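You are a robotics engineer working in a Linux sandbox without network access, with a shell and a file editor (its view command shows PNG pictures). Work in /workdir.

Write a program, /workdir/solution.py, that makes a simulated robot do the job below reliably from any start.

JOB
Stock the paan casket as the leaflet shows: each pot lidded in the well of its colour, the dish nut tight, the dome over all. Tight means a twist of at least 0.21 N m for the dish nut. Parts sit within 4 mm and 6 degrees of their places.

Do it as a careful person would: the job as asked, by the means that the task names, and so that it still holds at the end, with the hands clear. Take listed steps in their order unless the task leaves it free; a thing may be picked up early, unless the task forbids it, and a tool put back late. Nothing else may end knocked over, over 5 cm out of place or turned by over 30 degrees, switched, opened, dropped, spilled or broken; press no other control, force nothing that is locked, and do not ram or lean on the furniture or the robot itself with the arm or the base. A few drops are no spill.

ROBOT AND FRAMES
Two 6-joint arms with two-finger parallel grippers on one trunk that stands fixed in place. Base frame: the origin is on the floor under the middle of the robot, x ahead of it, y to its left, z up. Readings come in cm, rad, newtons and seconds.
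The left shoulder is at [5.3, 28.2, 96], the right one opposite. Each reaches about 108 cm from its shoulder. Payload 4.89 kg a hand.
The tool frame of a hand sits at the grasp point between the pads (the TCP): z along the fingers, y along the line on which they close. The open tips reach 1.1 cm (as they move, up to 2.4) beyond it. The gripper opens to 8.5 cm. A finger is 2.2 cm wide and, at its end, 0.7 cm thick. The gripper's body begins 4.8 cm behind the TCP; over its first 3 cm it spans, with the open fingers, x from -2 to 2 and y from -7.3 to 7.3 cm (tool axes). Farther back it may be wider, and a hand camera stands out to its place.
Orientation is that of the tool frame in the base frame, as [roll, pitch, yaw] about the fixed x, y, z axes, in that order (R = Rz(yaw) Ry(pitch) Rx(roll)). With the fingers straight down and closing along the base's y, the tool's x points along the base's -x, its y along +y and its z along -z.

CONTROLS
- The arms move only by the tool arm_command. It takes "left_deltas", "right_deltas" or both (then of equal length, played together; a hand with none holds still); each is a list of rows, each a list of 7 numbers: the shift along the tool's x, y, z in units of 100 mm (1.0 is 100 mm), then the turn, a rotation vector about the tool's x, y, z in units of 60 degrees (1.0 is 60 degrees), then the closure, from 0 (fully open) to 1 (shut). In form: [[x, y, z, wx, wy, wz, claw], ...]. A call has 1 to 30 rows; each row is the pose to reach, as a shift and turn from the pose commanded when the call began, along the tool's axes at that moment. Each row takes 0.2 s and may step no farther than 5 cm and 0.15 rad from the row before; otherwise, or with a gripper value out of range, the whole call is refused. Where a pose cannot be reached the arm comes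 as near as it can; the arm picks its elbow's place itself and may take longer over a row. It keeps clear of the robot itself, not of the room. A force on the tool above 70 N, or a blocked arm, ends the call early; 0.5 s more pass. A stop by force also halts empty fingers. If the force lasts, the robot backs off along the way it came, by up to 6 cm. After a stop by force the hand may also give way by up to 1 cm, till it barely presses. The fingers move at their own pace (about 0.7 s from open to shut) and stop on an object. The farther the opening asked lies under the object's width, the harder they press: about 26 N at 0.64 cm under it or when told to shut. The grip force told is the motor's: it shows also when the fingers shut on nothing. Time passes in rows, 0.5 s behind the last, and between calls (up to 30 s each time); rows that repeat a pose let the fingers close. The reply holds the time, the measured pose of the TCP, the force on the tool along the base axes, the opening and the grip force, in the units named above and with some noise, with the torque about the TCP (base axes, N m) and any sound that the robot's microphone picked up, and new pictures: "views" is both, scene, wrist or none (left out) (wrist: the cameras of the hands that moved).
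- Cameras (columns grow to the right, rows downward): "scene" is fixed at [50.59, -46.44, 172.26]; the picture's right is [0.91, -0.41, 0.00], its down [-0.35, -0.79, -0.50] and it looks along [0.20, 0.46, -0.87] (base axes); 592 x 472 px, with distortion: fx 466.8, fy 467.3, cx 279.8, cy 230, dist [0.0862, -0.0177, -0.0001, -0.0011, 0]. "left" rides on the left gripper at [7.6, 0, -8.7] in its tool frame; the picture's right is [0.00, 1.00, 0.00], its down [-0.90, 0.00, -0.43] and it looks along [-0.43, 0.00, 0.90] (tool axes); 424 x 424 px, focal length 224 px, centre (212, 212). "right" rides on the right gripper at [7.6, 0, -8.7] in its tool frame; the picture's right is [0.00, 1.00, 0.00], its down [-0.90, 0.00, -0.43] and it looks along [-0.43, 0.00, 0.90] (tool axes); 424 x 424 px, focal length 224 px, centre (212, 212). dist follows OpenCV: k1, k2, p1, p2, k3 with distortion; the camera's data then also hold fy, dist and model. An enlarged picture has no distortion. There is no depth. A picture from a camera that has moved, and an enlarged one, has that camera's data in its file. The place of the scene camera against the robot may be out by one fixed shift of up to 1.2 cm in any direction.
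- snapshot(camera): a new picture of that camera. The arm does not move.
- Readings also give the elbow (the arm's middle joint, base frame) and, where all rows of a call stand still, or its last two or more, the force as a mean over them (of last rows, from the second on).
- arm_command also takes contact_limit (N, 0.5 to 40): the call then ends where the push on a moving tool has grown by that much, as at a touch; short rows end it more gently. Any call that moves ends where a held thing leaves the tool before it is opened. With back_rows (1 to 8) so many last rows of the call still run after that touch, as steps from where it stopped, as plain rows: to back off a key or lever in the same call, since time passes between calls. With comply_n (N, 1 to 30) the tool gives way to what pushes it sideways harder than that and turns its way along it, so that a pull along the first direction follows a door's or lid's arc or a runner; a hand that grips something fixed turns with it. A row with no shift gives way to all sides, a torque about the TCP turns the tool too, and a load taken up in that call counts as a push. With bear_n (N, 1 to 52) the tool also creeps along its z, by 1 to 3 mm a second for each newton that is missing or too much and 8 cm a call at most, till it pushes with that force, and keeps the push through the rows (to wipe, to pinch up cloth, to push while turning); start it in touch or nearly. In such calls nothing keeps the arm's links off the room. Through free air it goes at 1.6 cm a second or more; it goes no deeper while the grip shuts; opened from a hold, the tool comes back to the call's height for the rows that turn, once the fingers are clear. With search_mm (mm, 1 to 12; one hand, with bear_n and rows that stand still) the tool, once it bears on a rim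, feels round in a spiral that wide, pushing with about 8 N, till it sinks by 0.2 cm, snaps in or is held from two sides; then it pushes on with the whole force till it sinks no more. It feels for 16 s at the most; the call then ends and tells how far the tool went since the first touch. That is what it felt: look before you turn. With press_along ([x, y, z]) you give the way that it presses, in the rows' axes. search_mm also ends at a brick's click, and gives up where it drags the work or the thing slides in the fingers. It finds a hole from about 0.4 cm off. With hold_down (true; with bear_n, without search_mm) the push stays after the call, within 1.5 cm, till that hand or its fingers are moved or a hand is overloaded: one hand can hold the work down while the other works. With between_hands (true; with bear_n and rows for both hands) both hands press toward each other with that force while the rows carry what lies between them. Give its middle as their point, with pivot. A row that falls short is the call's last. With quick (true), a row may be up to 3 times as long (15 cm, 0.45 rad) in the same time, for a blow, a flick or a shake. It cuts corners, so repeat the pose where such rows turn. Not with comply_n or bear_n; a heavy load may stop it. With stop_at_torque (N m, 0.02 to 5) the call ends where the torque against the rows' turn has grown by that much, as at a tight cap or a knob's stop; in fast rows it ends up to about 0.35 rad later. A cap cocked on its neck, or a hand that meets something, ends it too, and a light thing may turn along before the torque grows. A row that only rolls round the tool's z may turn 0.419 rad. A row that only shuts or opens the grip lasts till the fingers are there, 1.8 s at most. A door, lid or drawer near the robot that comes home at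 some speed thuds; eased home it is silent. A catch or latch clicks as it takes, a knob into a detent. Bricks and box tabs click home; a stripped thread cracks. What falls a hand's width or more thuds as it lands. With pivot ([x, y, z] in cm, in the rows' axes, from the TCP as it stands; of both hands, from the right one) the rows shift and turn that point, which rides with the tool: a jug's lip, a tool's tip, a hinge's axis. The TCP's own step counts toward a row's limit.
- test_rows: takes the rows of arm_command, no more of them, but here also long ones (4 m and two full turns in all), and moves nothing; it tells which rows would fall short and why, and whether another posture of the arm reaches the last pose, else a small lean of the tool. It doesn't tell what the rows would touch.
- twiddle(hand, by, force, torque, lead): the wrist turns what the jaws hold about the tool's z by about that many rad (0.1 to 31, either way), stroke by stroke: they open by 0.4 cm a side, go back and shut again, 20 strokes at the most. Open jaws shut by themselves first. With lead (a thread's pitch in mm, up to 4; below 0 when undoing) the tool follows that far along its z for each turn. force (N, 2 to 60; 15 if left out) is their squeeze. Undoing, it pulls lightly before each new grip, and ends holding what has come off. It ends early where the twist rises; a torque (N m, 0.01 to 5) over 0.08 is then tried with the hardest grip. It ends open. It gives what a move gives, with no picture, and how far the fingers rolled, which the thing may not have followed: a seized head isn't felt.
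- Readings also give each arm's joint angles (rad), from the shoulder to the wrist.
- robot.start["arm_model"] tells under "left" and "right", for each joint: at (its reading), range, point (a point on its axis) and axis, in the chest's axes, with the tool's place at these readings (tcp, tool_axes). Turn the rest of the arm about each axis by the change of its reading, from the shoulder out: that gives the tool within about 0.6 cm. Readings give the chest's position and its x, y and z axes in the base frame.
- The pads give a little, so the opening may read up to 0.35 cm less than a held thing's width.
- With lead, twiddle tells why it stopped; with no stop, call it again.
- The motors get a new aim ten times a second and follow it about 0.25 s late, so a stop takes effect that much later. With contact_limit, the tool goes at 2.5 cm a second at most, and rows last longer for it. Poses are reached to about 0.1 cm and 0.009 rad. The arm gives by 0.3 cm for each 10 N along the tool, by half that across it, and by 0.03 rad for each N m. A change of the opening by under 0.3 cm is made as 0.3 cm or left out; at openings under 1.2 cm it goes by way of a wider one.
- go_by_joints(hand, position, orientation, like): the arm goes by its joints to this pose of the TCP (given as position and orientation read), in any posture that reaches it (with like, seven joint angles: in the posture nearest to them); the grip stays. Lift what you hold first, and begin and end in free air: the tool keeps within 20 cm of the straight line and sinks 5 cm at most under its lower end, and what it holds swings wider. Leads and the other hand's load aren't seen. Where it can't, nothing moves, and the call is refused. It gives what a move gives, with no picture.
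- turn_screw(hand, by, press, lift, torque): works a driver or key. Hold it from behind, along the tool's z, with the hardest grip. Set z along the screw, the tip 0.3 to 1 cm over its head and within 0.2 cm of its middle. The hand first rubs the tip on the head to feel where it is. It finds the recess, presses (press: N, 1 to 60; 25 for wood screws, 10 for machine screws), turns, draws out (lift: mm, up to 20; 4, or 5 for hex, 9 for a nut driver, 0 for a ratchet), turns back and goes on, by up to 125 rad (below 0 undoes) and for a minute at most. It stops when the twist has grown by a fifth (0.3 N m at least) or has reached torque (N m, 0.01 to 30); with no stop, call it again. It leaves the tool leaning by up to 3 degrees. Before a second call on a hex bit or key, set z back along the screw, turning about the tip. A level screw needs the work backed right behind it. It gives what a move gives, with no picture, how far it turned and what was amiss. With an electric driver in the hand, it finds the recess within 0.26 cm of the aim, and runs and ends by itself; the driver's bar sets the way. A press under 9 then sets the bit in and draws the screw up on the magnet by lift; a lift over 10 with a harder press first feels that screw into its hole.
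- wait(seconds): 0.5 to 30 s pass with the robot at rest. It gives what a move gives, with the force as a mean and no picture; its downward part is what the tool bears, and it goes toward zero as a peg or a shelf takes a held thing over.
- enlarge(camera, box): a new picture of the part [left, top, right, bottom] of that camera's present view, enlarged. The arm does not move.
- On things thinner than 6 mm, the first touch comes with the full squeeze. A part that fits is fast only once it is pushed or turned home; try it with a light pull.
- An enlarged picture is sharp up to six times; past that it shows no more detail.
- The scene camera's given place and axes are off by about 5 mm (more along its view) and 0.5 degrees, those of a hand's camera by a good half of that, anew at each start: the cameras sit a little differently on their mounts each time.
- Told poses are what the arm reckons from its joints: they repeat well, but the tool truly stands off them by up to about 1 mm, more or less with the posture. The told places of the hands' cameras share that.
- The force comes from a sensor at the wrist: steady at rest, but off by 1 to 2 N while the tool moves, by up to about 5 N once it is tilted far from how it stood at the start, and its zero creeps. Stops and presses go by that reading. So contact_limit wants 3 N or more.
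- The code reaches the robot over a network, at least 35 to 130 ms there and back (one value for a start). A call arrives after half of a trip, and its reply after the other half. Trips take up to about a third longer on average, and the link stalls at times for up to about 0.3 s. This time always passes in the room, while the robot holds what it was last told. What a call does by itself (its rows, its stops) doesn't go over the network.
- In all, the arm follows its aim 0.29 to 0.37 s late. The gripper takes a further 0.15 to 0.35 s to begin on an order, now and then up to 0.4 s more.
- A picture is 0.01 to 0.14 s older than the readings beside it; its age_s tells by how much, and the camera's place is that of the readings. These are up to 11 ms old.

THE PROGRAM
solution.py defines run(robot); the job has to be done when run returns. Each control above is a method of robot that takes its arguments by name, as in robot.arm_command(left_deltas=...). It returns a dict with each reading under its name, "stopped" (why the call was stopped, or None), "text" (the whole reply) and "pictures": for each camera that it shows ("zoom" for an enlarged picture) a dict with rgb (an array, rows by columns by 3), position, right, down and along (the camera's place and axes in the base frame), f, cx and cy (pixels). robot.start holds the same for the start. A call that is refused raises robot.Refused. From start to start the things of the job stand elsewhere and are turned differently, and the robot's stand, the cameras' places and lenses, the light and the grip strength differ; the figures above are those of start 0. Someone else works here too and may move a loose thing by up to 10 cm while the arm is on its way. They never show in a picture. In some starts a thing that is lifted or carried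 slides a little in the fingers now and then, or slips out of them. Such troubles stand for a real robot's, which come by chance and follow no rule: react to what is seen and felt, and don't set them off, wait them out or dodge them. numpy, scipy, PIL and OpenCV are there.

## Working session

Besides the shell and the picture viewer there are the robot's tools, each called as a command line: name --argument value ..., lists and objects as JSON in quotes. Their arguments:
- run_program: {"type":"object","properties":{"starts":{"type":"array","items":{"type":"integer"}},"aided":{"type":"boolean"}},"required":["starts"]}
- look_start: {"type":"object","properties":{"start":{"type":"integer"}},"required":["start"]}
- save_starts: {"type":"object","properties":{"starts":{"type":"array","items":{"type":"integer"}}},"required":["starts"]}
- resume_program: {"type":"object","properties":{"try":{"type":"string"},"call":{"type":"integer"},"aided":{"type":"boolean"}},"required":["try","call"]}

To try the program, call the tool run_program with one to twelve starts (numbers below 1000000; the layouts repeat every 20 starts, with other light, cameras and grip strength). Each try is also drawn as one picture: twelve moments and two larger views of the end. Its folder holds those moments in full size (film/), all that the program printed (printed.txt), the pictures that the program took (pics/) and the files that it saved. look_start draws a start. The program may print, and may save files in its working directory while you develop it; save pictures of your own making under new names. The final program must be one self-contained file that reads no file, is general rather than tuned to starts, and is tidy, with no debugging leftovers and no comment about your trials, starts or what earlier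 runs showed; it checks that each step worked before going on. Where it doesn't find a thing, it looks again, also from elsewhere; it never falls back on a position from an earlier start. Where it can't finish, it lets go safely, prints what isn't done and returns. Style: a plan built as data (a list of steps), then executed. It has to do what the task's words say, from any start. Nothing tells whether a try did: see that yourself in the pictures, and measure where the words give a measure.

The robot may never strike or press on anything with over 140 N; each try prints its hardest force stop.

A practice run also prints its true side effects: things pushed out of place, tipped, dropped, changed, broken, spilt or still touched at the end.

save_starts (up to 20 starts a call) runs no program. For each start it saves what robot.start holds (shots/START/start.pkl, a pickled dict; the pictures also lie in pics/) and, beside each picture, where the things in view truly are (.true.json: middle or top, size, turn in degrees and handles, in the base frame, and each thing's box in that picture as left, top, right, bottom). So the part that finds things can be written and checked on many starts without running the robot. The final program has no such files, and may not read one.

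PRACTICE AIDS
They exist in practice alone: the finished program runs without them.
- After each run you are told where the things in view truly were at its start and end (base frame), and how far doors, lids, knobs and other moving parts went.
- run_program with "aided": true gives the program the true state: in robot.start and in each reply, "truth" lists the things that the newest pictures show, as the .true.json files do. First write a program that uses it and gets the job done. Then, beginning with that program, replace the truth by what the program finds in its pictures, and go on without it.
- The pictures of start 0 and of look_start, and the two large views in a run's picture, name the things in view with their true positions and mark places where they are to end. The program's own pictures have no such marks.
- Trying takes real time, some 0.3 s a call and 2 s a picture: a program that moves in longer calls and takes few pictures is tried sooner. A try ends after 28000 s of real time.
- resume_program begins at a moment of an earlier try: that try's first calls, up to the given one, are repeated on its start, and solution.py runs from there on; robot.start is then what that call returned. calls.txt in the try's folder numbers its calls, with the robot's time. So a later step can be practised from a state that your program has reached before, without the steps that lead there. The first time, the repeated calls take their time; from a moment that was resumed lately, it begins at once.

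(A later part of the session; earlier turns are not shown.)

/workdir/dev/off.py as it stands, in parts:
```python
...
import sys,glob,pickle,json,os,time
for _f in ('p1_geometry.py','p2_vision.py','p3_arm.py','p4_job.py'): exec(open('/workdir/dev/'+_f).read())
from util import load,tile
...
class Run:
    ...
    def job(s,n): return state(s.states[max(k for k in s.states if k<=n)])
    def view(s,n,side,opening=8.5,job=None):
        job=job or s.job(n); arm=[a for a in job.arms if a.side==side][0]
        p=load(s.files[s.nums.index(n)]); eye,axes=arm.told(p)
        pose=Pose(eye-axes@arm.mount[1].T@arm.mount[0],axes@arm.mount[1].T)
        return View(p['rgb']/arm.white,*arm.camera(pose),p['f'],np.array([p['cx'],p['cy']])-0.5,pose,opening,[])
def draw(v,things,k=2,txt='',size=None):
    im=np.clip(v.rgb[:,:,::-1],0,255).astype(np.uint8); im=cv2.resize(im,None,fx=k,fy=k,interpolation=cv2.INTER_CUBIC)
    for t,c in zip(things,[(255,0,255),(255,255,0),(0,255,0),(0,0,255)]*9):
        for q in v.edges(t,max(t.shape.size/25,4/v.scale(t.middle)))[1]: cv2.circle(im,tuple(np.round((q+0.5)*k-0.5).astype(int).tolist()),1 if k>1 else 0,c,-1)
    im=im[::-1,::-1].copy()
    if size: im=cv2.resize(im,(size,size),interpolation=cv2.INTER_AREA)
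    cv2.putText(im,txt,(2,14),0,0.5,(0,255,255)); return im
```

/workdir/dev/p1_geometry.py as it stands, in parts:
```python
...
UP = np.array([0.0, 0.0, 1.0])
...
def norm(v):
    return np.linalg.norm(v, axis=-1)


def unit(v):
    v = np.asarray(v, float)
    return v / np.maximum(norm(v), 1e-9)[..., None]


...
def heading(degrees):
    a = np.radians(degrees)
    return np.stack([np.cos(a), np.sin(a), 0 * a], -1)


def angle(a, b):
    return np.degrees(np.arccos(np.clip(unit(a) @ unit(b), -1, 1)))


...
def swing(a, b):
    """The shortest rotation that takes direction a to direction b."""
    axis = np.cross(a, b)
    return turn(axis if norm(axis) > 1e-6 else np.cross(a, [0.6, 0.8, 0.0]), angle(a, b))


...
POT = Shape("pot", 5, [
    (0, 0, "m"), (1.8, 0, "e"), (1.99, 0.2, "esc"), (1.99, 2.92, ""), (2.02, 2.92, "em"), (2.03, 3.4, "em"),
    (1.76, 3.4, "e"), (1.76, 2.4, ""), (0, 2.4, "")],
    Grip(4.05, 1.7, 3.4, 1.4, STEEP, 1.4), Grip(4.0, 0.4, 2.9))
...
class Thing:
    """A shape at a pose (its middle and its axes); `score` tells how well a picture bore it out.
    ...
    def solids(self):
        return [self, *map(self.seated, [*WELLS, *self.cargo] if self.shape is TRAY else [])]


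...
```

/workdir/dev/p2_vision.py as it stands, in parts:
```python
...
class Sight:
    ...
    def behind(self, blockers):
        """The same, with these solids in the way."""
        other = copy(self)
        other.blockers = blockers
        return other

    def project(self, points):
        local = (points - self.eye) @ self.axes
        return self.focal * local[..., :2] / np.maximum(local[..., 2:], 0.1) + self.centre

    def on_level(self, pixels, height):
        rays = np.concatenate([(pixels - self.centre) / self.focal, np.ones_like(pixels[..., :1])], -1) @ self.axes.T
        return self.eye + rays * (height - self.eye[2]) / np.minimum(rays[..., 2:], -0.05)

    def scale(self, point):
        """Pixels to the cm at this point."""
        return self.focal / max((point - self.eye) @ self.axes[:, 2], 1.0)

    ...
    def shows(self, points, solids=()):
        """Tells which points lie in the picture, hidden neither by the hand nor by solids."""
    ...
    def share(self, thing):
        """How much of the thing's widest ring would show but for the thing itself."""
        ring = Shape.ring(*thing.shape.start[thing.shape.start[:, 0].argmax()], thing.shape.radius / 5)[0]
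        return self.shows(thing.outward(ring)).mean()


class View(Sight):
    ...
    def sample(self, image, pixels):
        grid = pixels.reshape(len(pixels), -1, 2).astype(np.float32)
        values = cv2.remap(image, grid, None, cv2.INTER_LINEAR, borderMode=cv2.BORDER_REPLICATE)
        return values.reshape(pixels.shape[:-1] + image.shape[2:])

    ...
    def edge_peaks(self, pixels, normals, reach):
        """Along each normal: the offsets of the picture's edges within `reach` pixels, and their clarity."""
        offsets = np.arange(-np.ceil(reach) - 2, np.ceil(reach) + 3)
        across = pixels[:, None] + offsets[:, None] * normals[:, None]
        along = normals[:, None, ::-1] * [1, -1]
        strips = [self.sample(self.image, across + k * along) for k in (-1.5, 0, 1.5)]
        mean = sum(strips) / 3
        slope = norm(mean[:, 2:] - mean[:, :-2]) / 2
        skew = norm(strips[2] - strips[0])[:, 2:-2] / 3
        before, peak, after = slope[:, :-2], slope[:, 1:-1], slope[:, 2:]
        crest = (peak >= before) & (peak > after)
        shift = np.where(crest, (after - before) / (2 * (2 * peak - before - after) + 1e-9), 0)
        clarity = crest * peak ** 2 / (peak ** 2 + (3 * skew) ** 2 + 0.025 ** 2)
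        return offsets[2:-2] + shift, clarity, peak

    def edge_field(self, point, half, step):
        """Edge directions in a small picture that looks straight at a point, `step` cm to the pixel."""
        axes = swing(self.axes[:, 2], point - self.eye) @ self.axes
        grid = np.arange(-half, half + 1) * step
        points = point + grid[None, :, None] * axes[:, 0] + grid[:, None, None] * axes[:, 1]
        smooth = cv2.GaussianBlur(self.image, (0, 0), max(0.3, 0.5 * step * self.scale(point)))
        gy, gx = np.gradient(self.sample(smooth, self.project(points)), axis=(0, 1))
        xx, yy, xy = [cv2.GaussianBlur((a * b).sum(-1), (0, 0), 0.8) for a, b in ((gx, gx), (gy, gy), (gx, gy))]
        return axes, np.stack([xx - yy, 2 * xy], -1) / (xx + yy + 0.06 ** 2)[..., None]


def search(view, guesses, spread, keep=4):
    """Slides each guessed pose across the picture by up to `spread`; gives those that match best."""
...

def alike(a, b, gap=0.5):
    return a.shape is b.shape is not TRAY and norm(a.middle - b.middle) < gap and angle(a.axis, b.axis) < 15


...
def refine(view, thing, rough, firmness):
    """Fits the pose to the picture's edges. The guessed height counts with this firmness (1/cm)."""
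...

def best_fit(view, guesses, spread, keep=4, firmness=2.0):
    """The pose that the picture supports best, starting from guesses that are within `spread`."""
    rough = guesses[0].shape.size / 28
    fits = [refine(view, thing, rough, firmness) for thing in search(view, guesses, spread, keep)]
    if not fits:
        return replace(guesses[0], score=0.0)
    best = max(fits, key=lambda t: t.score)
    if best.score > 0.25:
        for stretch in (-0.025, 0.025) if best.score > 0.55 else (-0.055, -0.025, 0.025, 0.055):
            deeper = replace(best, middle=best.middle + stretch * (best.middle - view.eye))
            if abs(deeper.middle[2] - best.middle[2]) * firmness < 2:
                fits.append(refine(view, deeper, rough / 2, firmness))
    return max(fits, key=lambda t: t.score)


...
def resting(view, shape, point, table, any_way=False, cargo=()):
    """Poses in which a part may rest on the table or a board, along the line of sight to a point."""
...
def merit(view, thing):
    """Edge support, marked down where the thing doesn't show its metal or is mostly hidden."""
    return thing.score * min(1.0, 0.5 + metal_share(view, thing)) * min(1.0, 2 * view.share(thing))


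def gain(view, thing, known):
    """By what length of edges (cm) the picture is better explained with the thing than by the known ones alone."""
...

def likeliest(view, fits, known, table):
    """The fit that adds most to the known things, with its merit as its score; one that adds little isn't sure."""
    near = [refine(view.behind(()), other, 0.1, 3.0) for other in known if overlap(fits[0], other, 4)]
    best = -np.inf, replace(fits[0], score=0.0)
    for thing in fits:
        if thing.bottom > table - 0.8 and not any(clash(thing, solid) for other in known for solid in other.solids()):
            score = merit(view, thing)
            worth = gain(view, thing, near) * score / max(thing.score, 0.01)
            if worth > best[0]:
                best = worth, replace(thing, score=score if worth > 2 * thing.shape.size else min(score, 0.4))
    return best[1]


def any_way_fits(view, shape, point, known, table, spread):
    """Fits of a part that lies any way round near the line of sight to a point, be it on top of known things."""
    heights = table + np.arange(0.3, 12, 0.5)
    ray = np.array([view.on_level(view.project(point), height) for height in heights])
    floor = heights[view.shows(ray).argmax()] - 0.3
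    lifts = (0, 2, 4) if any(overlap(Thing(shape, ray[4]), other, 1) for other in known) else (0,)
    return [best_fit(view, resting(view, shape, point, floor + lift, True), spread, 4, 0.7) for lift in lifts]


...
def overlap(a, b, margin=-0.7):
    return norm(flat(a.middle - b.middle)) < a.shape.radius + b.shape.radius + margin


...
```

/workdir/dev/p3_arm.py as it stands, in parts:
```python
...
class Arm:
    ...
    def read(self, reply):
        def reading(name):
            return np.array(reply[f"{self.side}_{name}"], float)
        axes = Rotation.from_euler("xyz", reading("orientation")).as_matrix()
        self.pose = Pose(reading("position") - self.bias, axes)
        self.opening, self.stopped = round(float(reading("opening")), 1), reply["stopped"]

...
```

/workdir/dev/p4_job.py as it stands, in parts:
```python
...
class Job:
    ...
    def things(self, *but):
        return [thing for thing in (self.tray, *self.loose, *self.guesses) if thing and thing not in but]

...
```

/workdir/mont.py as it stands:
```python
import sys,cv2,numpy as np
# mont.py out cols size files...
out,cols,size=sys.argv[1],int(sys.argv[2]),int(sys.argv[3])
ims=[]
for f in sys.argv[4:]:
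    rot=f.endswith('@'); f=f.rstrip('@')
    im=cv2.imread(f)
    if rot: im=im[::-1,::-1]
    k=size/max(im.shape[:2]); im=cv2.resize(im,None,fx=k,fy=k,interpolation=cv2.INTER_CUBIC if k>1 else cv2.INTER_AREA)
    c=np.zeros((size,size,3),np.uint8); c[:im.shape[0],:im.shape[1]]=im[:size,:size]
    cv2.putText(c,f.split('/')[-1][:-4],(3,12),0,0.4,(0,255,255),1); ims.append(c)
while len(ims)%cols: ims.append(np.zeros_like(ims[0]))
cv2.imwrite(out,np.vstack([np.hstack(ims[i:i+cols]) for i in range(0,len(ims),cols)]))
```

```bash
cd /workdir/runs/015_start16; grep identify log.txt | sed -n '/#16[0-9]/,$p' | cut -c1-150; python ../../mont.py /tmp/m.png 4 400 v0166_changes.jpg v0168_id.jpg v0170_id.jpg v0183_id.jpg v0185_id.jpg v0245_id.jpg v0249_id.jpg v0252_id.jpg; ls v01[68]*; cd ../../dev; ./lg 015_start16 "didn't close" 8;  ./lg 015_start17 "didn't close" 8; grep -B8 "didn't close" ../runs/015_start1[67]/log.txt | cut -c27-200
```

```text
 380.3 #168   identify <nut [74.05 -3.54 78.95] t122 s0.40>  | err [ 9.35 42.36  2.15] tilt 11  cpu 12
 396.6 #170   identify <nut [69.69  3.35 78.85] t136 s0.25>  | err [ 4.99 49.25  2.05] tilt 11  cpu 14
 413.0 #172   identify <nut [54.47 -8.7  78.22] t49 s0.28>  | err [-10.23  37.2    1.42] tilt 11  cpu 4
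 421.2 #174   identify <lid [53.17 -9.4  78.79] t110 s0.20>  | err [ -2.33 -27.     1.09] tilt 21  cpu 4
 444.1 #180   identify <nut [60.81  4.81 82.28] t121 s0.23>  | err [-3.89 50.71  5.48] tilt 11  cpu 12
 468.3 #185   identify <lid [65.57 -0.36 77.6 ] t172 s0.22>  | err [ 10.07 -17.96  -0.1 ] tilt 21  cpu 12
 518.5 #198   identify <pot [57.39 55.36 78.3 ] t90 s0.15>  | err [-11.41  54.56  -0.9 ] tilt 90 green  cpu 4
 529.5 #201   identify <pot [69.45 48.61 79.6 ] t124 s0.25>  | err [ 0.65 47.81  0.4 ] tilt 90 green  cpu 8
 545.2 #204   identify <lid [63.31 53.36 83.72] t120 s0.23>  | err [-10.69  19.56   6.02] tilt 22  cpu 9
 584.1 #212   identify <nut [82.86 29.63 77.79] t126 s0.20>  | err [18.16 75.53  0.99] tilt 11  cpu 4
 592.0 #214   identify <pot [62.84  8.05 82.88] t34 s0.24>  | err [-5.96  7.25  3.68] tilt 90 green  cpu 11
 646.3 #228   identify <nut [57.71 59.46 79.44] t134 s0.15>  | err [ -6.99 105.36   2.64] tilt 11  cpu 5
 655.7 #230   identify <nut [54.11 54.62 77.3 ] t93 s0.09>  | err [-10.59 100.52   0.5 ] tilt 11  cpu 10
 671.6 #233   identify <nut [75.52  5.52 80.61] t124 s0.40>  | err [10.82 51.42  3.81] tilt 11  cpu 15
 690.7 #235   identify <nut [76.76  3.29 79.18] t45 s0.40>  | err [12.06 49.19  2.38] tilt 11  cpu 16
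 709.9 #237   identify <nut [72.67  7.07 81.61] t129 s0.40>  | err [ 7.97 52.97  4.81] tilt 11  cpu 15
 729.2 #239   identify <nut [75.52  9.52 77.02] t46 s0.40>  | err [10.82 55.42  0.22] tilt 11  cpu 14
 745.8 #241   identify <nut [75.76  8.9  77.35] t46 s0.40>  | err [11.06 54.8   0.55] tilt 11  cpu 13
 762.2 #243   identify <lid [71.2   7.59 77.96] t80 s0.28>  | err [ -1.   -11.91  -0.04] tilt 0  cpu 13
 777.0 #245   identify <nut [66.82  8.86 83.03] t94 s0.25>  | err [ 2.12 54.76  6.23] tilt 11  cpu 12
 790.9 #247   identify <nut [64.53  6.83 80.24] t78 s0.18>  | err [-0.17 52.73  3.44] tilt 11  cpu 12
 805.5 #249   identify <nut [63.05  6.16 81.34] t98 s0.17>  | err [-1.65 52.06  4.54] tilt 11  cpu 12
 826.6 #252   identify <nut [61.92 -0.02 82.78] t103 s0.22>  | err [-2.78 45.88  5.98] tilt 11  cpu 13
 841.3 #254   identify <pot [66.63 -0.25 78.55] t77 s0.17>  | err [-2.17 -1.05 -0.65] tilt 90 green  cpu 12
 855.6 #256   identify <nut [72.87 -3.61 79.85] t122 s0.40>  | err [ 8.17 42.29  3.05] tilt 11  cpu 12
 871.5 #258   identify <lid [71.32 -3.33 79.23] t98 s0.40>  | err [ -0.88 -22.83   1.23] tilt 0  cpu 12
 885.8 #260   identify <nut [78.64  2.45 76.94] t58 s0.40>  | err [13.94 48.35  0.14] tilt 11  cpu 12
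 901.5 #262   identify <nut [78.48  1.33 77.07] t48 s0.40>  | err [13.78 47.23  0.27] tilt 11  cpu 11
v0166_changes.jpg
v0168_id.jpg
v0180_id.jpg
v0185_id.jpg
v0187_scan.jpg
 299.3 #127 TROUBLE the fingers didn't close on a part 4.05 cm wide
 299.3 #127 > recover
 302.7 #128 > find_tray
 309.4 #132 > changes
 312.7 #134 changed [[57.45 -3.54 78.53] [ 54.85 -10.54 78.53] [ 56.65 -12.74 78.53] [60.25 -4.14 78.53] [56.05 -7.94 78.53]] truth []
 312.7 #139 cand <pot [ 56.29 -11.32 77.41] t12 s0.70> | err [ 0.09 -0.32 -0.29] tilt 0 green 
 312.7 #139 cand <pot [60.42 -6.73 78.48] t96 s0.25> | err [4.22 4.27 0.78] tilt 0 green 
 312.7 #139 cand <pot [55.52 -4.1 78.06] t92 s0.20> | err [-0.68 6.9 0.36] tilt 0 green 
 340.2 #153 TROUBLE the fingers didn't close on a part 4.05 cm wide
 340.2 #153 > recover
 343.6 #154 > find_tray
 352.8 #158 > changes
 356.2 #160 changed [[ 68.84 -30.98 78.65] [ 69.24 -27.98 78.65] [ 91.24 -48.18 78.65] [ 66.24 -32.18 78.65] [49.64 17.42 78.65]] truth []
 356.2 #165 cand <pot [ 67.89 -32.67 78.58] t0 s0.79> | err [-0.01 0.03 0.08] tilt 0 blue p
 356.2 #165 > inspect <pot [ 67.89 -32.67 78.58] t0 s0.79>
 365.1 #167 = <pot [ 67.91 -32.67 78.55] t0 s0.84> | err [0.01 0.03 0.05] tilt 0 blue p
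t- 277.4 #118  grasp right <pot [ 54.5  -33.6   78.49] t0 s0.79 c[0.69 0.68]> [0.73 {right ([ 54.5  -33.6   80.45] yaw-6 lean0) w4.0 lean0 bite2.0}] cpu 0.4
t- 277.4 #118  > pick <pot [58.66 -3.66 77.62] t0 s0.82 c[-0.46  0.48]> {right ([58.66 -3.66 79.58] yaw24 lean0) w4.0 lean0 bite2.0} seat:pot3
t- 287.2 #122   look right <pot [58.66 -3.66 77.65] t0 s0.76 c[-0.46  0.48]> moved [0.   0.   0.03]  | err [-0.04  0.14 -0.05] tilt 0 green 
t- 287.2 #122   grasp right <pot [58.66 -3.66 77.65] t0 s0.76 c[-0.46  0.48]> [0.53 {right ([58.66 -3.66 79.61] yaw24 lean0) w4.0 lean0 bite2.0}] cpu 0.3
t- 293.2 #124     . arm_command [[contact_limit 6]] [58.59, -3.61, 81.33] F [0.7, -0.1, 0.7] T [0.01, 0.11, -0.01] o 5.44  
t- 296.1 #125     . arm_command [[contact_limit 3.50]] [58.61, -3.66, 79.66] F [0.2, 0.5, 0.8] T [-0.08, 0.03, 0.0] o 5.44  
t- 297.7 #126     opening 0.00 -> 0.0
t- 299.3 #127     opening 5.45 -> 5.5
t: 299.3 #127   TROUBLE the fingers didn't close on a part 4.05 cm wide

t- 318.4 #144  grasp right <pot [59.83 -9.54 78.23] t18 s0.82 c[0.7  0.66]> [1.27 {right ([59.23 -9.5  80.09] yaw-4 lean18) w4.0 lean0 bite2.0}] cpu 0.4
t- 318.4 #144  > pick <pot [ 62.32 -27.99  78.57] t0 s0.84 c[-0.62 -0.65]> {right ([ 62.32 -27.99  80.53] yaw1 lean0) w4.0 lean0 bite2.0} seat:pot1
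t- 327.6 #148   look right <pot [ 62.32 -28.03  78.54] t0 s0.82 c[-0.62 -0.65]> moved [ 0.01 -0.04 -0.03]  | err [0.02 0.07 0.04] tilt 0 blue p
t- 327.6 #148   grasp right <pot [ 62.32 -28.03  78.54] t0 s0.82 c[-0.62 -0.65]> [0.82 {right ([ 62.32 -28.03  80.5 ] yaw1 lean0) w4.0 lean0 bite2.0}] cpu 0.4
t- 333.8 #150     . arm_command [[contact_limit 6]] [62.34, -28.02, 82.29] F [-0.1, -0.7, 0.5] T [0.11, -0.02, 0.01] o 5.48  
t- 336.8 #151     . arm_command [[contact_limit 3.50]] [62.34, -28.01, 80.43] F [0.7, -1.0, 0.8] T [0.14, 0.1, 0.0] o 5.48  
t- 338.5 #152     opening 0.00 -> 0.0
t- 340.2 #153     opening 5.45 -> 5.5
t: 340.2 #153   TROUBLE the fingers didn't close on a part 4.05 cm wide[ WARN:0@0.017] global loadsave.cpp:275 findDecoder imread_('v0183_id.jpg'): can't open/read file: check file path/integrity
Traceback (most recent call last):
  File "/workdir/runs/015_start16/../../mont.py", line 9, in <module>
    k=size/max(im.shape[:2]); im=cv2.resize(im,None,fx=k,fy=k,interpolation=cv2.INTER_CUBIC if k>1 else cv2.INTER_AREA)
               ^^^^^^^^
AttributeError: 'NoneType' object has no attribute 'shape'
```

View /tmp/m.png

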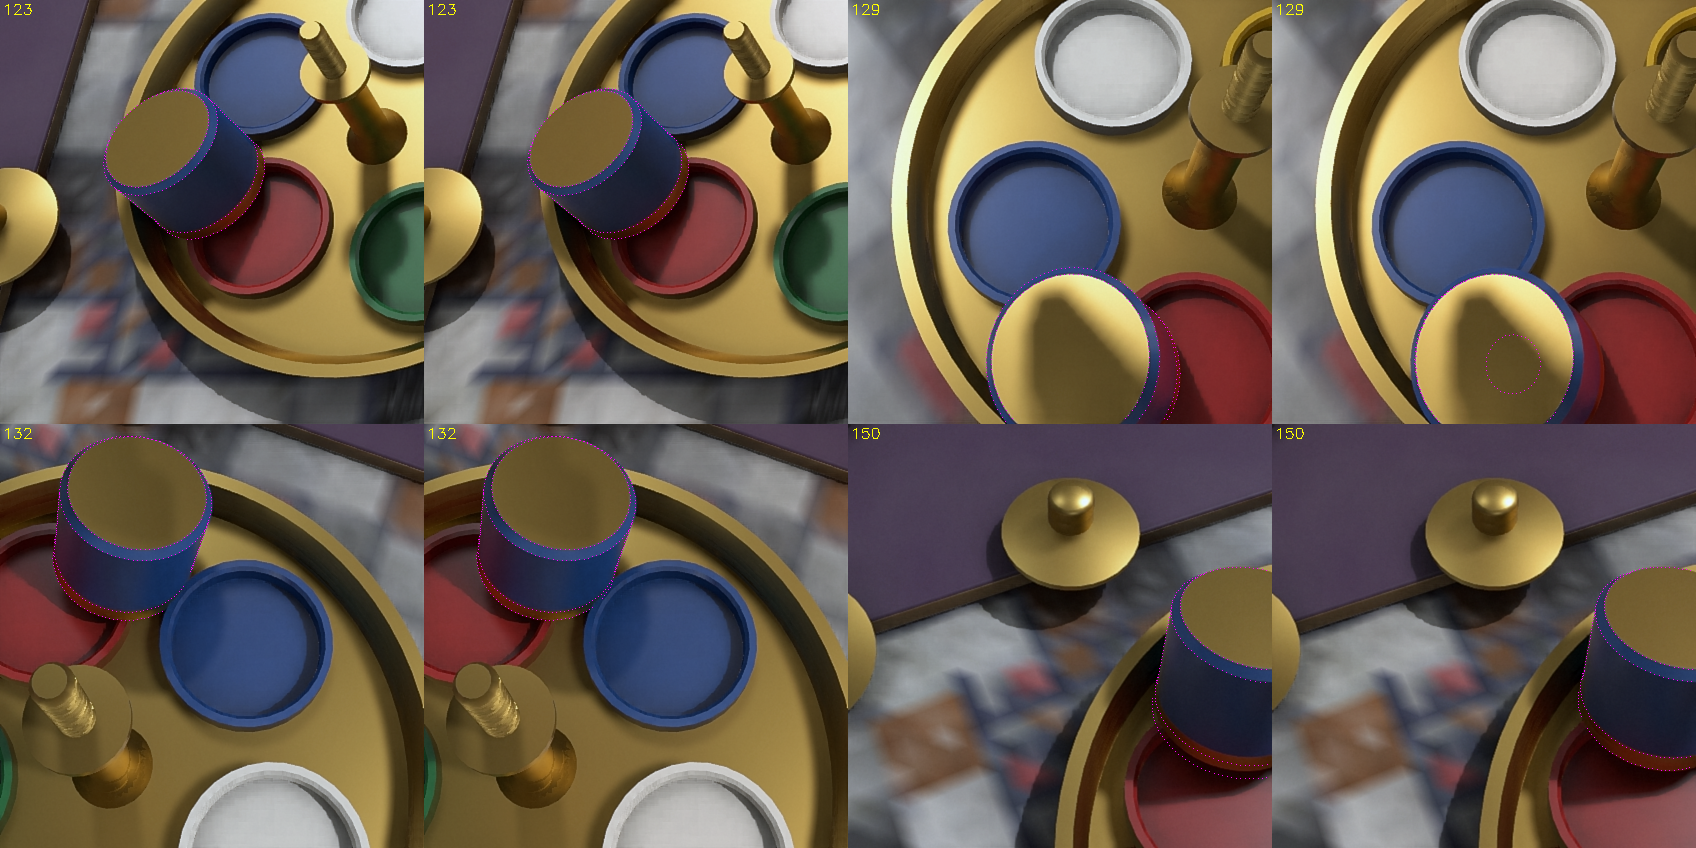

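```bash
cd /workdir/dev; cat > /tmp/d4.py <<'E'
exec(open('/workdir/dev/off.py').read())
r=Run('015_start16'); job=r.job(160); ims=[]
print(len(r.nums),len(r.files),[ (n,os.path.basename(f)) for n,f in zip(r.nums,r.files) if 158<n<190])
true=np.array([68.8,0.8,79.2])
for n in (161,162,163,164,168,170,185,254):
    v=r.view(n,'right',8.5,job)
    v.blockers=job.tray.solids()
    g=[Thing(POT,true,swing(UP,heading(a))) for a in range(0,360,15)]
    t=best_fit(v.behind(()),g,0.7,4,0.7); t2=best_fit(v,g,0.7,4,0.7)
    print(n,t.middle,t.axis,'%.2f'%t.score,'| %.2f merit %.2f share %.2f gain %.1f'%(t2.score,merit(v,t2),v.share(t2),gain(v,t2,[job.tray])))
    ims.append(draw(v,[t2],1,txt=str(n)))
cv2.imwrite('/tmp/m.png',np.vstack([np.hstack(ims[:4]),np.hstack(ims[-4:])]))
E
./py /tmp/d4.py
```

```text
112 112 [(159, '191_zoom.png'), (161, '193_right.png'), (162, '194_zoom.png'), (163, '195_zoom.png'), (164, '196_zoom.png'), (165, '197_zoom.png'), (166, '198_zoom.png'), (168, '200_zoom.png'), (170, '203_zoom.png'), (172, '205_zoom.png'), (174, '208_zoom.png'), (176, '210_zoom.png'), (180, '215_zoom.png'), (185, '221_zoom.png'), (187, '223_zoom.png')]
161 [68.19  0.61 80.51] [ 0.52 -0.83  0.19] 0.33 | 0.33 merit 0.33 share 1.00 gain 4.9
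162 [68.8  0.8 79.2] [1. 0. 0.] 0.00 | 0.00 merit 0.00 share 0.00 gain 0.0
163 [68.84  0.92 78.96] [ 0.56 -0.83  0.  ] 0.70 | 0.70 merit 0.70 share 0.97 gain 15.9
164 [68.82  0.92 78.98] [ 0.56 -0.83  0.  ] 0.70 | 0.70 merit 0.70 share 1.00 gain 15.9
168 [68.87  0.93 78.94] [ 0.56 -0.83 -0.  ] 0.65 | 0.65 merit 0.65 share 0.97 gain 16.1
170 [68.79  0.93 79.14] [ 0.56 -0.83  0.  ] 0.67 | 0.67 merit 0.67 share 1.00 gain 20.7
185 [68.83  0.93 79.07] [ 0.56 -0.83  0.  ] 0.66 | 0.66 merit 0.66 share 1.00 gain 20.3
254 [68.86  0.93 79.03] [ 0.56 -0.83 -0.  ] 0.64 | 0.64 merit 0.64 share 1.00 gain 15.1
```

View /tmp/m.png

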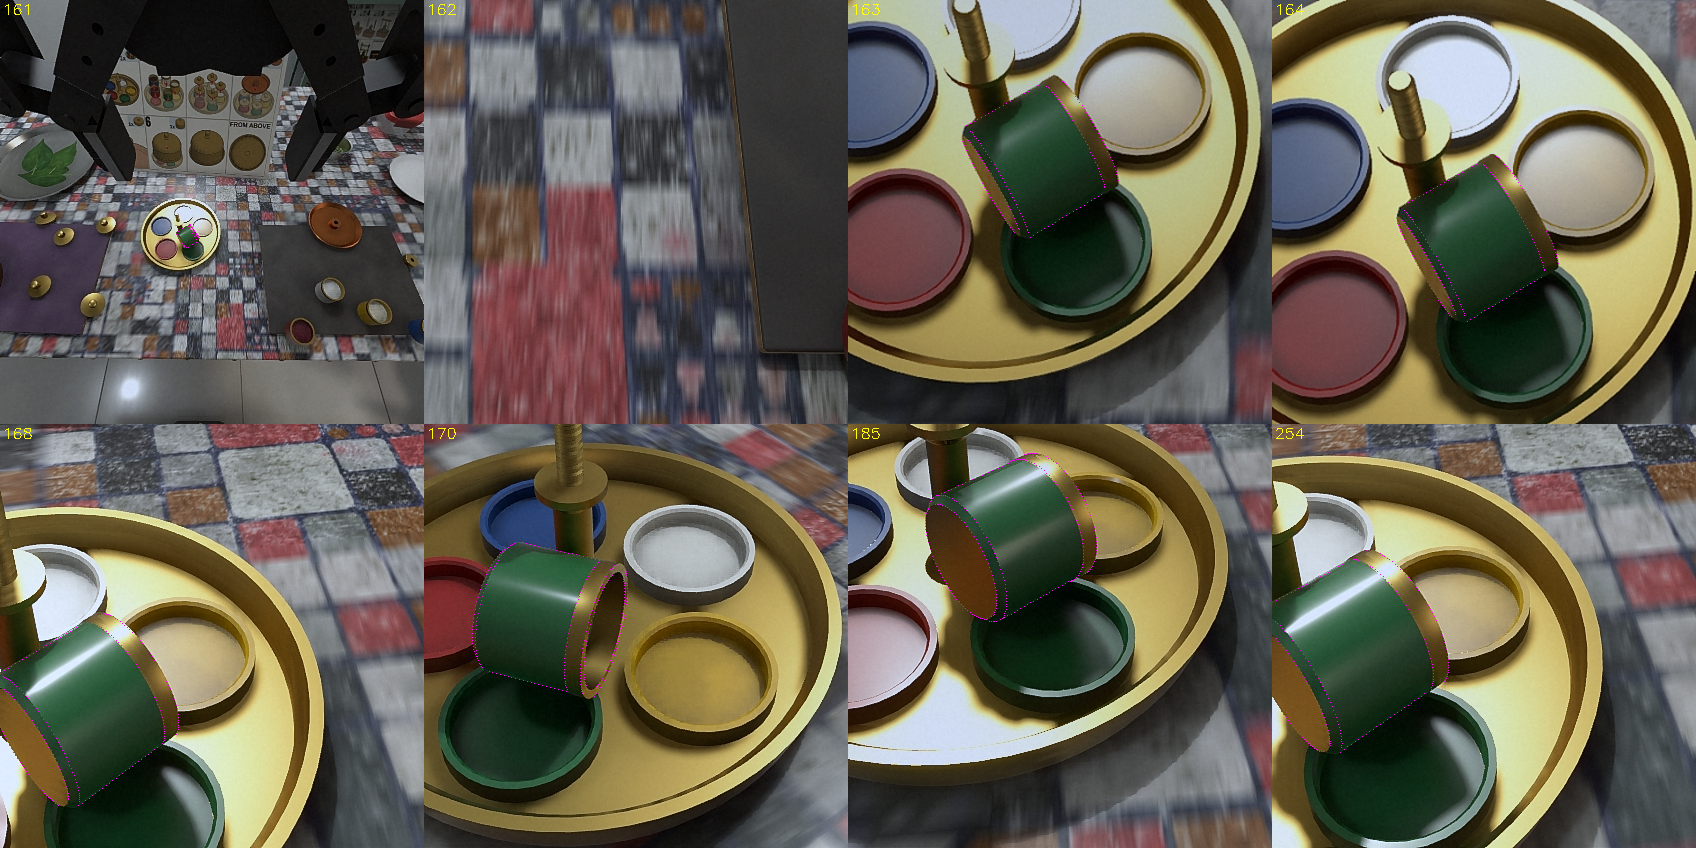

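```bash
cd /workdir/dev; cat > /tmp/d5.py <<'E'
exec(open('/workdir/dev/off.py').read())
r=Run('015_start16'); job=r.job(160); ims=[]
true=Thing(POT,np.array([68.83,0.92,79.1]),swing(UP,np.array([0.56,-0.83,0.])))
for n,pt,spread in ((163,[67.3,0.25,78.53],2.67),(164,[70.1,0.85,78.53],2.67),(168,[69.1,-2.63,81.14],2.5),(170,[69.1,-2.63,81.14],2.5),(185,[64.9,-.2,79.03],2.5),(254,[66.3,-.66,79.02],2.5)):
    v=r.view(n,'right',8.5,job); v.blockers=job.tray.solids(); pt=np.array(pt)
    heights = job.table + np.arange(0.3, 12, 0.5)
    ray = np.array([v.on_level(v.project(pt), h) for h in heights]); floor = heights[v.shows(ray).argmax()] - 0.3
    print(n,'floor %.1f'%floor,'off %.1f'%(norm(v.project(pt)-v.project(true.middle))/v.scale(pt)))
    for lift in (0,2):
        res=search(v,resting(v,POT,pt,floor+lift,True),spread,60)
        k=[i for i,t in enumerate(res) if angle(t.axis,true.axis)<16 and norm(v.project(t.middle)-v.project(true.middle))/v.scale(pt)<0.5]
        print('  lift',lift,'top',['%.2f t%.0f'%(t.score,t.tilt) for t in res[:4]],'true rank',k[:2],['%.2f'%res[i].score for i in k[:2]],[res[i].middle for i in k[:1]])
E
./py /tmp/d5.py
```

```text
163 floor 76.5 off 1.8
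  lift 0 top ['0.62 t0', '0.62 t0', '0.62 t15', '0.61 t105'] true rank [6, 44] ['0.57', '0.42'] [array([68.96,  0.99, 78.76])]
  lift 2 top ['0.64 t0', '0.64 t0', '0.62 t15', '0.62 t105'] true rank [25] ['0.48'] [array([67.93,  0.77, 80.76])]
164 floor 76.5 off 0.9
  lift 0 top ['0.67 t30', '0.64 t150', '0.64 t45', '0.62 t135'] true rank [5, 17] ['0.60', '0.46'] [array([68.85,  0.95, 78.76])]
  lift 2 top ['0.67 t30', '0.65 t60', '0.64 t150', '0.63 t45'] true rank [8, 29] ['0.54', '0.43'] [array([68.  ,  0.81, 80.76])]
168 floor 76.5 off 3.9
  lift 0 top ['0.55 t60', '0.53 t120', '0.51 t135', '0.50 t45'] true rank [] [] []
  lift 2 top ['0.53 t75', '0.52 t60', '0.49 t60', '0.49 t105'] true rank [] [] []
170 floor 76.5 off 2.1
  lift 0 top ['0.75 t135', '0.71 t30', '0.70 t45', '0.68 t45'] true rank [31] ['0.54'] [array([68.99,  1.35, 78.76])]
  lift 2 top ['0.70 t15', '0.66 t0', '0.66 t0', '0.65 t165'] true rank [] [] []
185 floor 76.5 off 2.8
  lift 0 top ['0.62 t120', '0.62 t30', '0.60 t45', '0.59 t135'] true rank [] [] []
  lift 2 top ['0.50 t105', '0.50 t105', '0.50 t90', '0.49 t120'] true rank [] [] []
254 floor 76.5 off 2.4
  lift 0 top ['0.54 t0', '0.53 t75', '0.50 t180', '0.49 t15'] true rank [] [] []
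  lift 2 top ['0.51 t90', '0.50 t90', '0.47 t165', '0.47 t180'] true rank [] [] []
```

```bash
cd /workdir/dev; cat > sub.py <<'E'
def sub(f,*pairs):
    s=open(f).read()
    for a,b in pairs:
        assert s.count(a)==1,(f,a,s.count(a))
        s=s.replace(a,b)
    open(f,'w').write(s)
E
./py - <<'E'
from sub import sub
s=open('p2_vision.py').read()
a=s.index('    def edge_field(self'); b=s.index('def alike(')
s=s[:a]+'''

class Patch:
    """The edge directions in a small picture that looks straight at a point, `step` cm to the pixel."""

    def __init__(self, view, point, half, step):
        self.view, self.half, self.step, self.distance = view, half, step, norm(point - view.eye)
        self.axes = swing(view.axes[:, 2], point - view.eye) @ view.axes
        grid = np.arange(-half, half + 1) * step
        points = point + grid[None, :, None] * self.axes[:, 0] + grid[:, None, None] * self.axes[:, 1]
        smooth = cv2.GaussianBlur(view.image, (0, 0), max(0.3, 0.5 * step * view.scale(point)))
        gy, gx = np.gradient(view.sample(smooth, view.project(points)), axis=(0, 1))
        xx, yy, xy = [cv2.GaussianBlur((a * b).sum(-1), (0, 0), 0.8) for a, b in ((gx, gx), (gy, gy), (gx, gy))]
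        self.field = np.stack([xx - yy, 2 * xy], -1) / (xx + yy + 0.06 ** 2)[..., None]

    def edges(self, thing, spacing):
        """The columns and rows of a thing's edge points, and the directions that the field would have there."""
        points, pixels, normals = self.view.edges(thing, spacing)
        ends = self.view.on_level(pixels + normals[:, ::-1] * [1, -1], points[:, 2:])
        local = (np.stack([points, ends]) - self.view.eye) @ self.axes
        first, second = local[..., :2] / local[..., 2:] * self.distance / self.step
        dx, dy = unit(second - first).T
        return np.round(first).astype(int) + self.half, np.stack([dy * dy - dx * dx, -2 * dx * dy], 1)

    def erase(self, thing):
        """Takes the edges of a known thing out of the field."""
        places, wanted = self.edges(thing, self.step)
        for shift in itertools.product(range(-2, 3), repeat=2):
            inside = (np.abs(places + shift - self.half) <= self.half).all(axis=1)
            at = tuple((places + shift)[inside].T[::-1])
            self.field[at] *= ((unit(self.field[at]) * wanted[inside]).sum(axis=1) < 0.8)[:, None]


def search(view, guesses, spread, keep, known):
    """Slides each guessed pose across the picture by up to `spread`; gives those that match best
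    with the edges that aren't those of known things."""
    point, shape = guesses[0].middle, guesses[0].shape
    step = max(shape.size / 28, 0.9 / view.scale(point))
    slide = int(np.ceil(spread / step))
    patch, found = Patch(view.behind(()) if known else view, point, slide + int(1.35 * shape.size / step) + 4, step), []
    for thing in known:
        patch.erase(thing)
    windows = sliding_window_view(patch.field, (2 * slide + 1,) * 2, axis=(0, 1))
    for guess in guesses:
        places, wanted = patch.edges(guess, 2.5 * step)
        if len(places) < 12:
            continue
        column, row = np.clip(places - slide, 0, len(windows) - 1).T
        match = np.einsum("nk,nkij->ij", wanted, windows[row, column])
        down, right = np.array(np.unravel_index(match.argmax(), match.shape)) - slide
        ray = guess.middle + step * patch.axes @ [right, down, 0] - view.eye
        middle = view.eye + ray * (guess.middle[2] - view.eye[2]) / ray[2]
        found.append(replace(guess, middle=middle, score=match.max() / (len(places) + 15)))
    best = []
    for thing in sorted(found, key=lambda t: -t.score):
        if len(best) < keep and not any(alike(thing, other) for other in best):
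            best.append(thing)
    return best


'''+s[b:]
s=s.replace("return offsets[2:-2] + shift, clarity, peak\n\n\n\nclass","return offsets[2:-2] + shift, clarity, peak\n\n\nclass")
open('p2_vision.py','w').write(s)
sub('p2_vision.py',
('def best_fit(view, guesses, spread, keep=4, firmness=2.0):','def best_fit(view, guesses, spread, keep=4, firmness=2.0, known=()):'),
('in search(view, guesses, spread, keep)]','in search(view, guesses, spread, keep, known)]'),
('''    near = [refine(view.behind(()), other, 0.1, 3.0) for other in known if overlap(fits[0], other, 4)]
''','''    near = as_seen(view, known, fits[0])
'''),
('''def likeliest(''','''def as_seen(view, known, thing):
    """Those of the known things that stand near a thing, fitted anew to this picture."""
    return [refine(view.behind(()), other, 0.1, 3.0) for other in known if overlap(thing, other, 4)]


def likeliest('''),
('''    return [best_fit(view, resting(view, shape, point, floor + lift, True), spread, 4, 0.7) for lift in lifts]''',
'''    near = as_seen(view, known, Thing(shape, ray[4]))
    return [best_fit(view, resting(view, shape, point, floor + lift, True), spread, 4, 0.7, near) for lift in lifts]'''))
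E
cat > /tmp/d5.py <<'E'
exec(open('/workdir/dev/off.py').read())
r=Run('015_start16'); job=r.job(160); ims=[]
true=Thing(POT,np.array([68.83,0.92,79.1]),swing(UP,np.array([0.56,-0.83,0.])))
for n,pt,spread in ((163,[67.3,0.25,78.53],2.67),(164,[70.1,0.85,78.53],2.67),(168,[69.1,-2.63,81.14],2.5),(170,[69.1,-2.63,81.14],2.5),(185,[64.9,-.2,79.03],2.5),(254,[66.3,-.66,79.02],2.5)):
    v=r.view(n,'right',8.5,job); v.blockers=job.tray.solids(); pt=np.array(pt)
    heights = job.table + np.arange(0.3, 12, 0.5)
    ray = np.array([v.on_level(v.project(pt), h) for h in heights]); floor = heights[v.shows(ray).argmax()] - 0.3
    print(n,'floor %.1f'%floor,'off %.1f'%(norm(v.project(pt)-v.project(true.middle))/v.scale(pt)))
    near=as_seen(v,[job.tray],true)
    for lift in (0,2):
        t0=time.process_time()
        res=search(v,resting(v,POT,pt,floor+lift,True),3.2,60,near)
        k=[i for i,t in enumerate(res) if angle(t.axis,true.axis)<16 and norm(v.project(t.middle)-v.project(true.middle))/v.scale(pt)<0.5]
        print('  lift',lift,'top',['%.2f t%.0f'%(t.score,t.tilt) for t in res[:4]],'true rank',k[:2],['%.2f'%res[i].score for i in k[:2]],[res[i].middle for i in k[:1]],'%.1f'%(time.process_time()-t0))
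E
./py /tmp/d5.py
```

```text
163 floor 76.5 off 1.8
  lift 0 top ['0.43 t90', '0.39 t90', '0.37 t105', '0.36 t165'] true rank [0, 18] ['0.43', '0.32'] [array([68.96,  0.99, 78.76])] 1.1
  lift 2 top ['0.35 t105', '0.34 t90', '0.32 t75', '0.32 t165'] true rank [1, 28] ['0.34', '0.28'] [array([68.14,  0.79, 80.76])] 1.1
164 floor 76.5 off 0.9
  lift 0 top ['0.46 t90', '0.41 t90', '0.39 t30', '0.38 t165'] true rank [0, 14] ['0.46', '0.33'] [array([68.85,  0.95, 78.76])] 1.1
  lift 2 top ['0.40 t90', '0.37 t90', '0.36 t30', '0.35 t15'] true rank [0, 21] ['0.40', '0.30'] [array([68.1 ,  0.82, 80.76])] 1.1
168 floor 76.5 off 3.9
  lift 0 top ['0.50 t60', '0.43 t120', '0.43 t45', '0.43 t135'] true rank [] [] [] 1.0
  lift 2 top ['0.39 t135', '0.38 t120', '0.38 t60', '0.37 t75'] true rank [56] ['0.23'] [array([66.84,  0.59, 81.04])] 1.0
170 floor 76.5 off 2.1
  lift 0 top ['0.49 t90', '0.39 t90', '0.37 t105', '0.36 t75'] true rank [0, 21] ['0.49', '0.29'] [array([68.99,  1.35, 78.76])] 1.0
  lift 2 top ['0.34 t90', '0.32 t180', '0.32 t165', '0.31 t105'] true rank [11] ['0.29'] [array([68.18,  0.03, 80.76])] 1.0
185 floor 76.5 off 2.8
  lift 0 top ['0.34 t120', '0.30 t135', '0.30 t105', '0.30 t60'] true rank [16] ['0.25'] [array([69.03,  0.91, 78.76])] 1.0
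  lift 2 top ['0.36 t120', '0.34 t60', '0.31 t105', '0.30 t90'] true rank [] [] [] 1.1
254 floor 76.5 off 2.4
  lift 0 top ['0.48 t90', '0.41 t90', '0.39 t90', '0.39 t75'] true rank [8] ['0.34'] [array([69.27,  1.15, 78.76])] 1.1
  lift 2 top ['0.50 t90', '0.48 t90', '0.46 t90', '0.41 t90'] true rank [] [] [] 0.9
```

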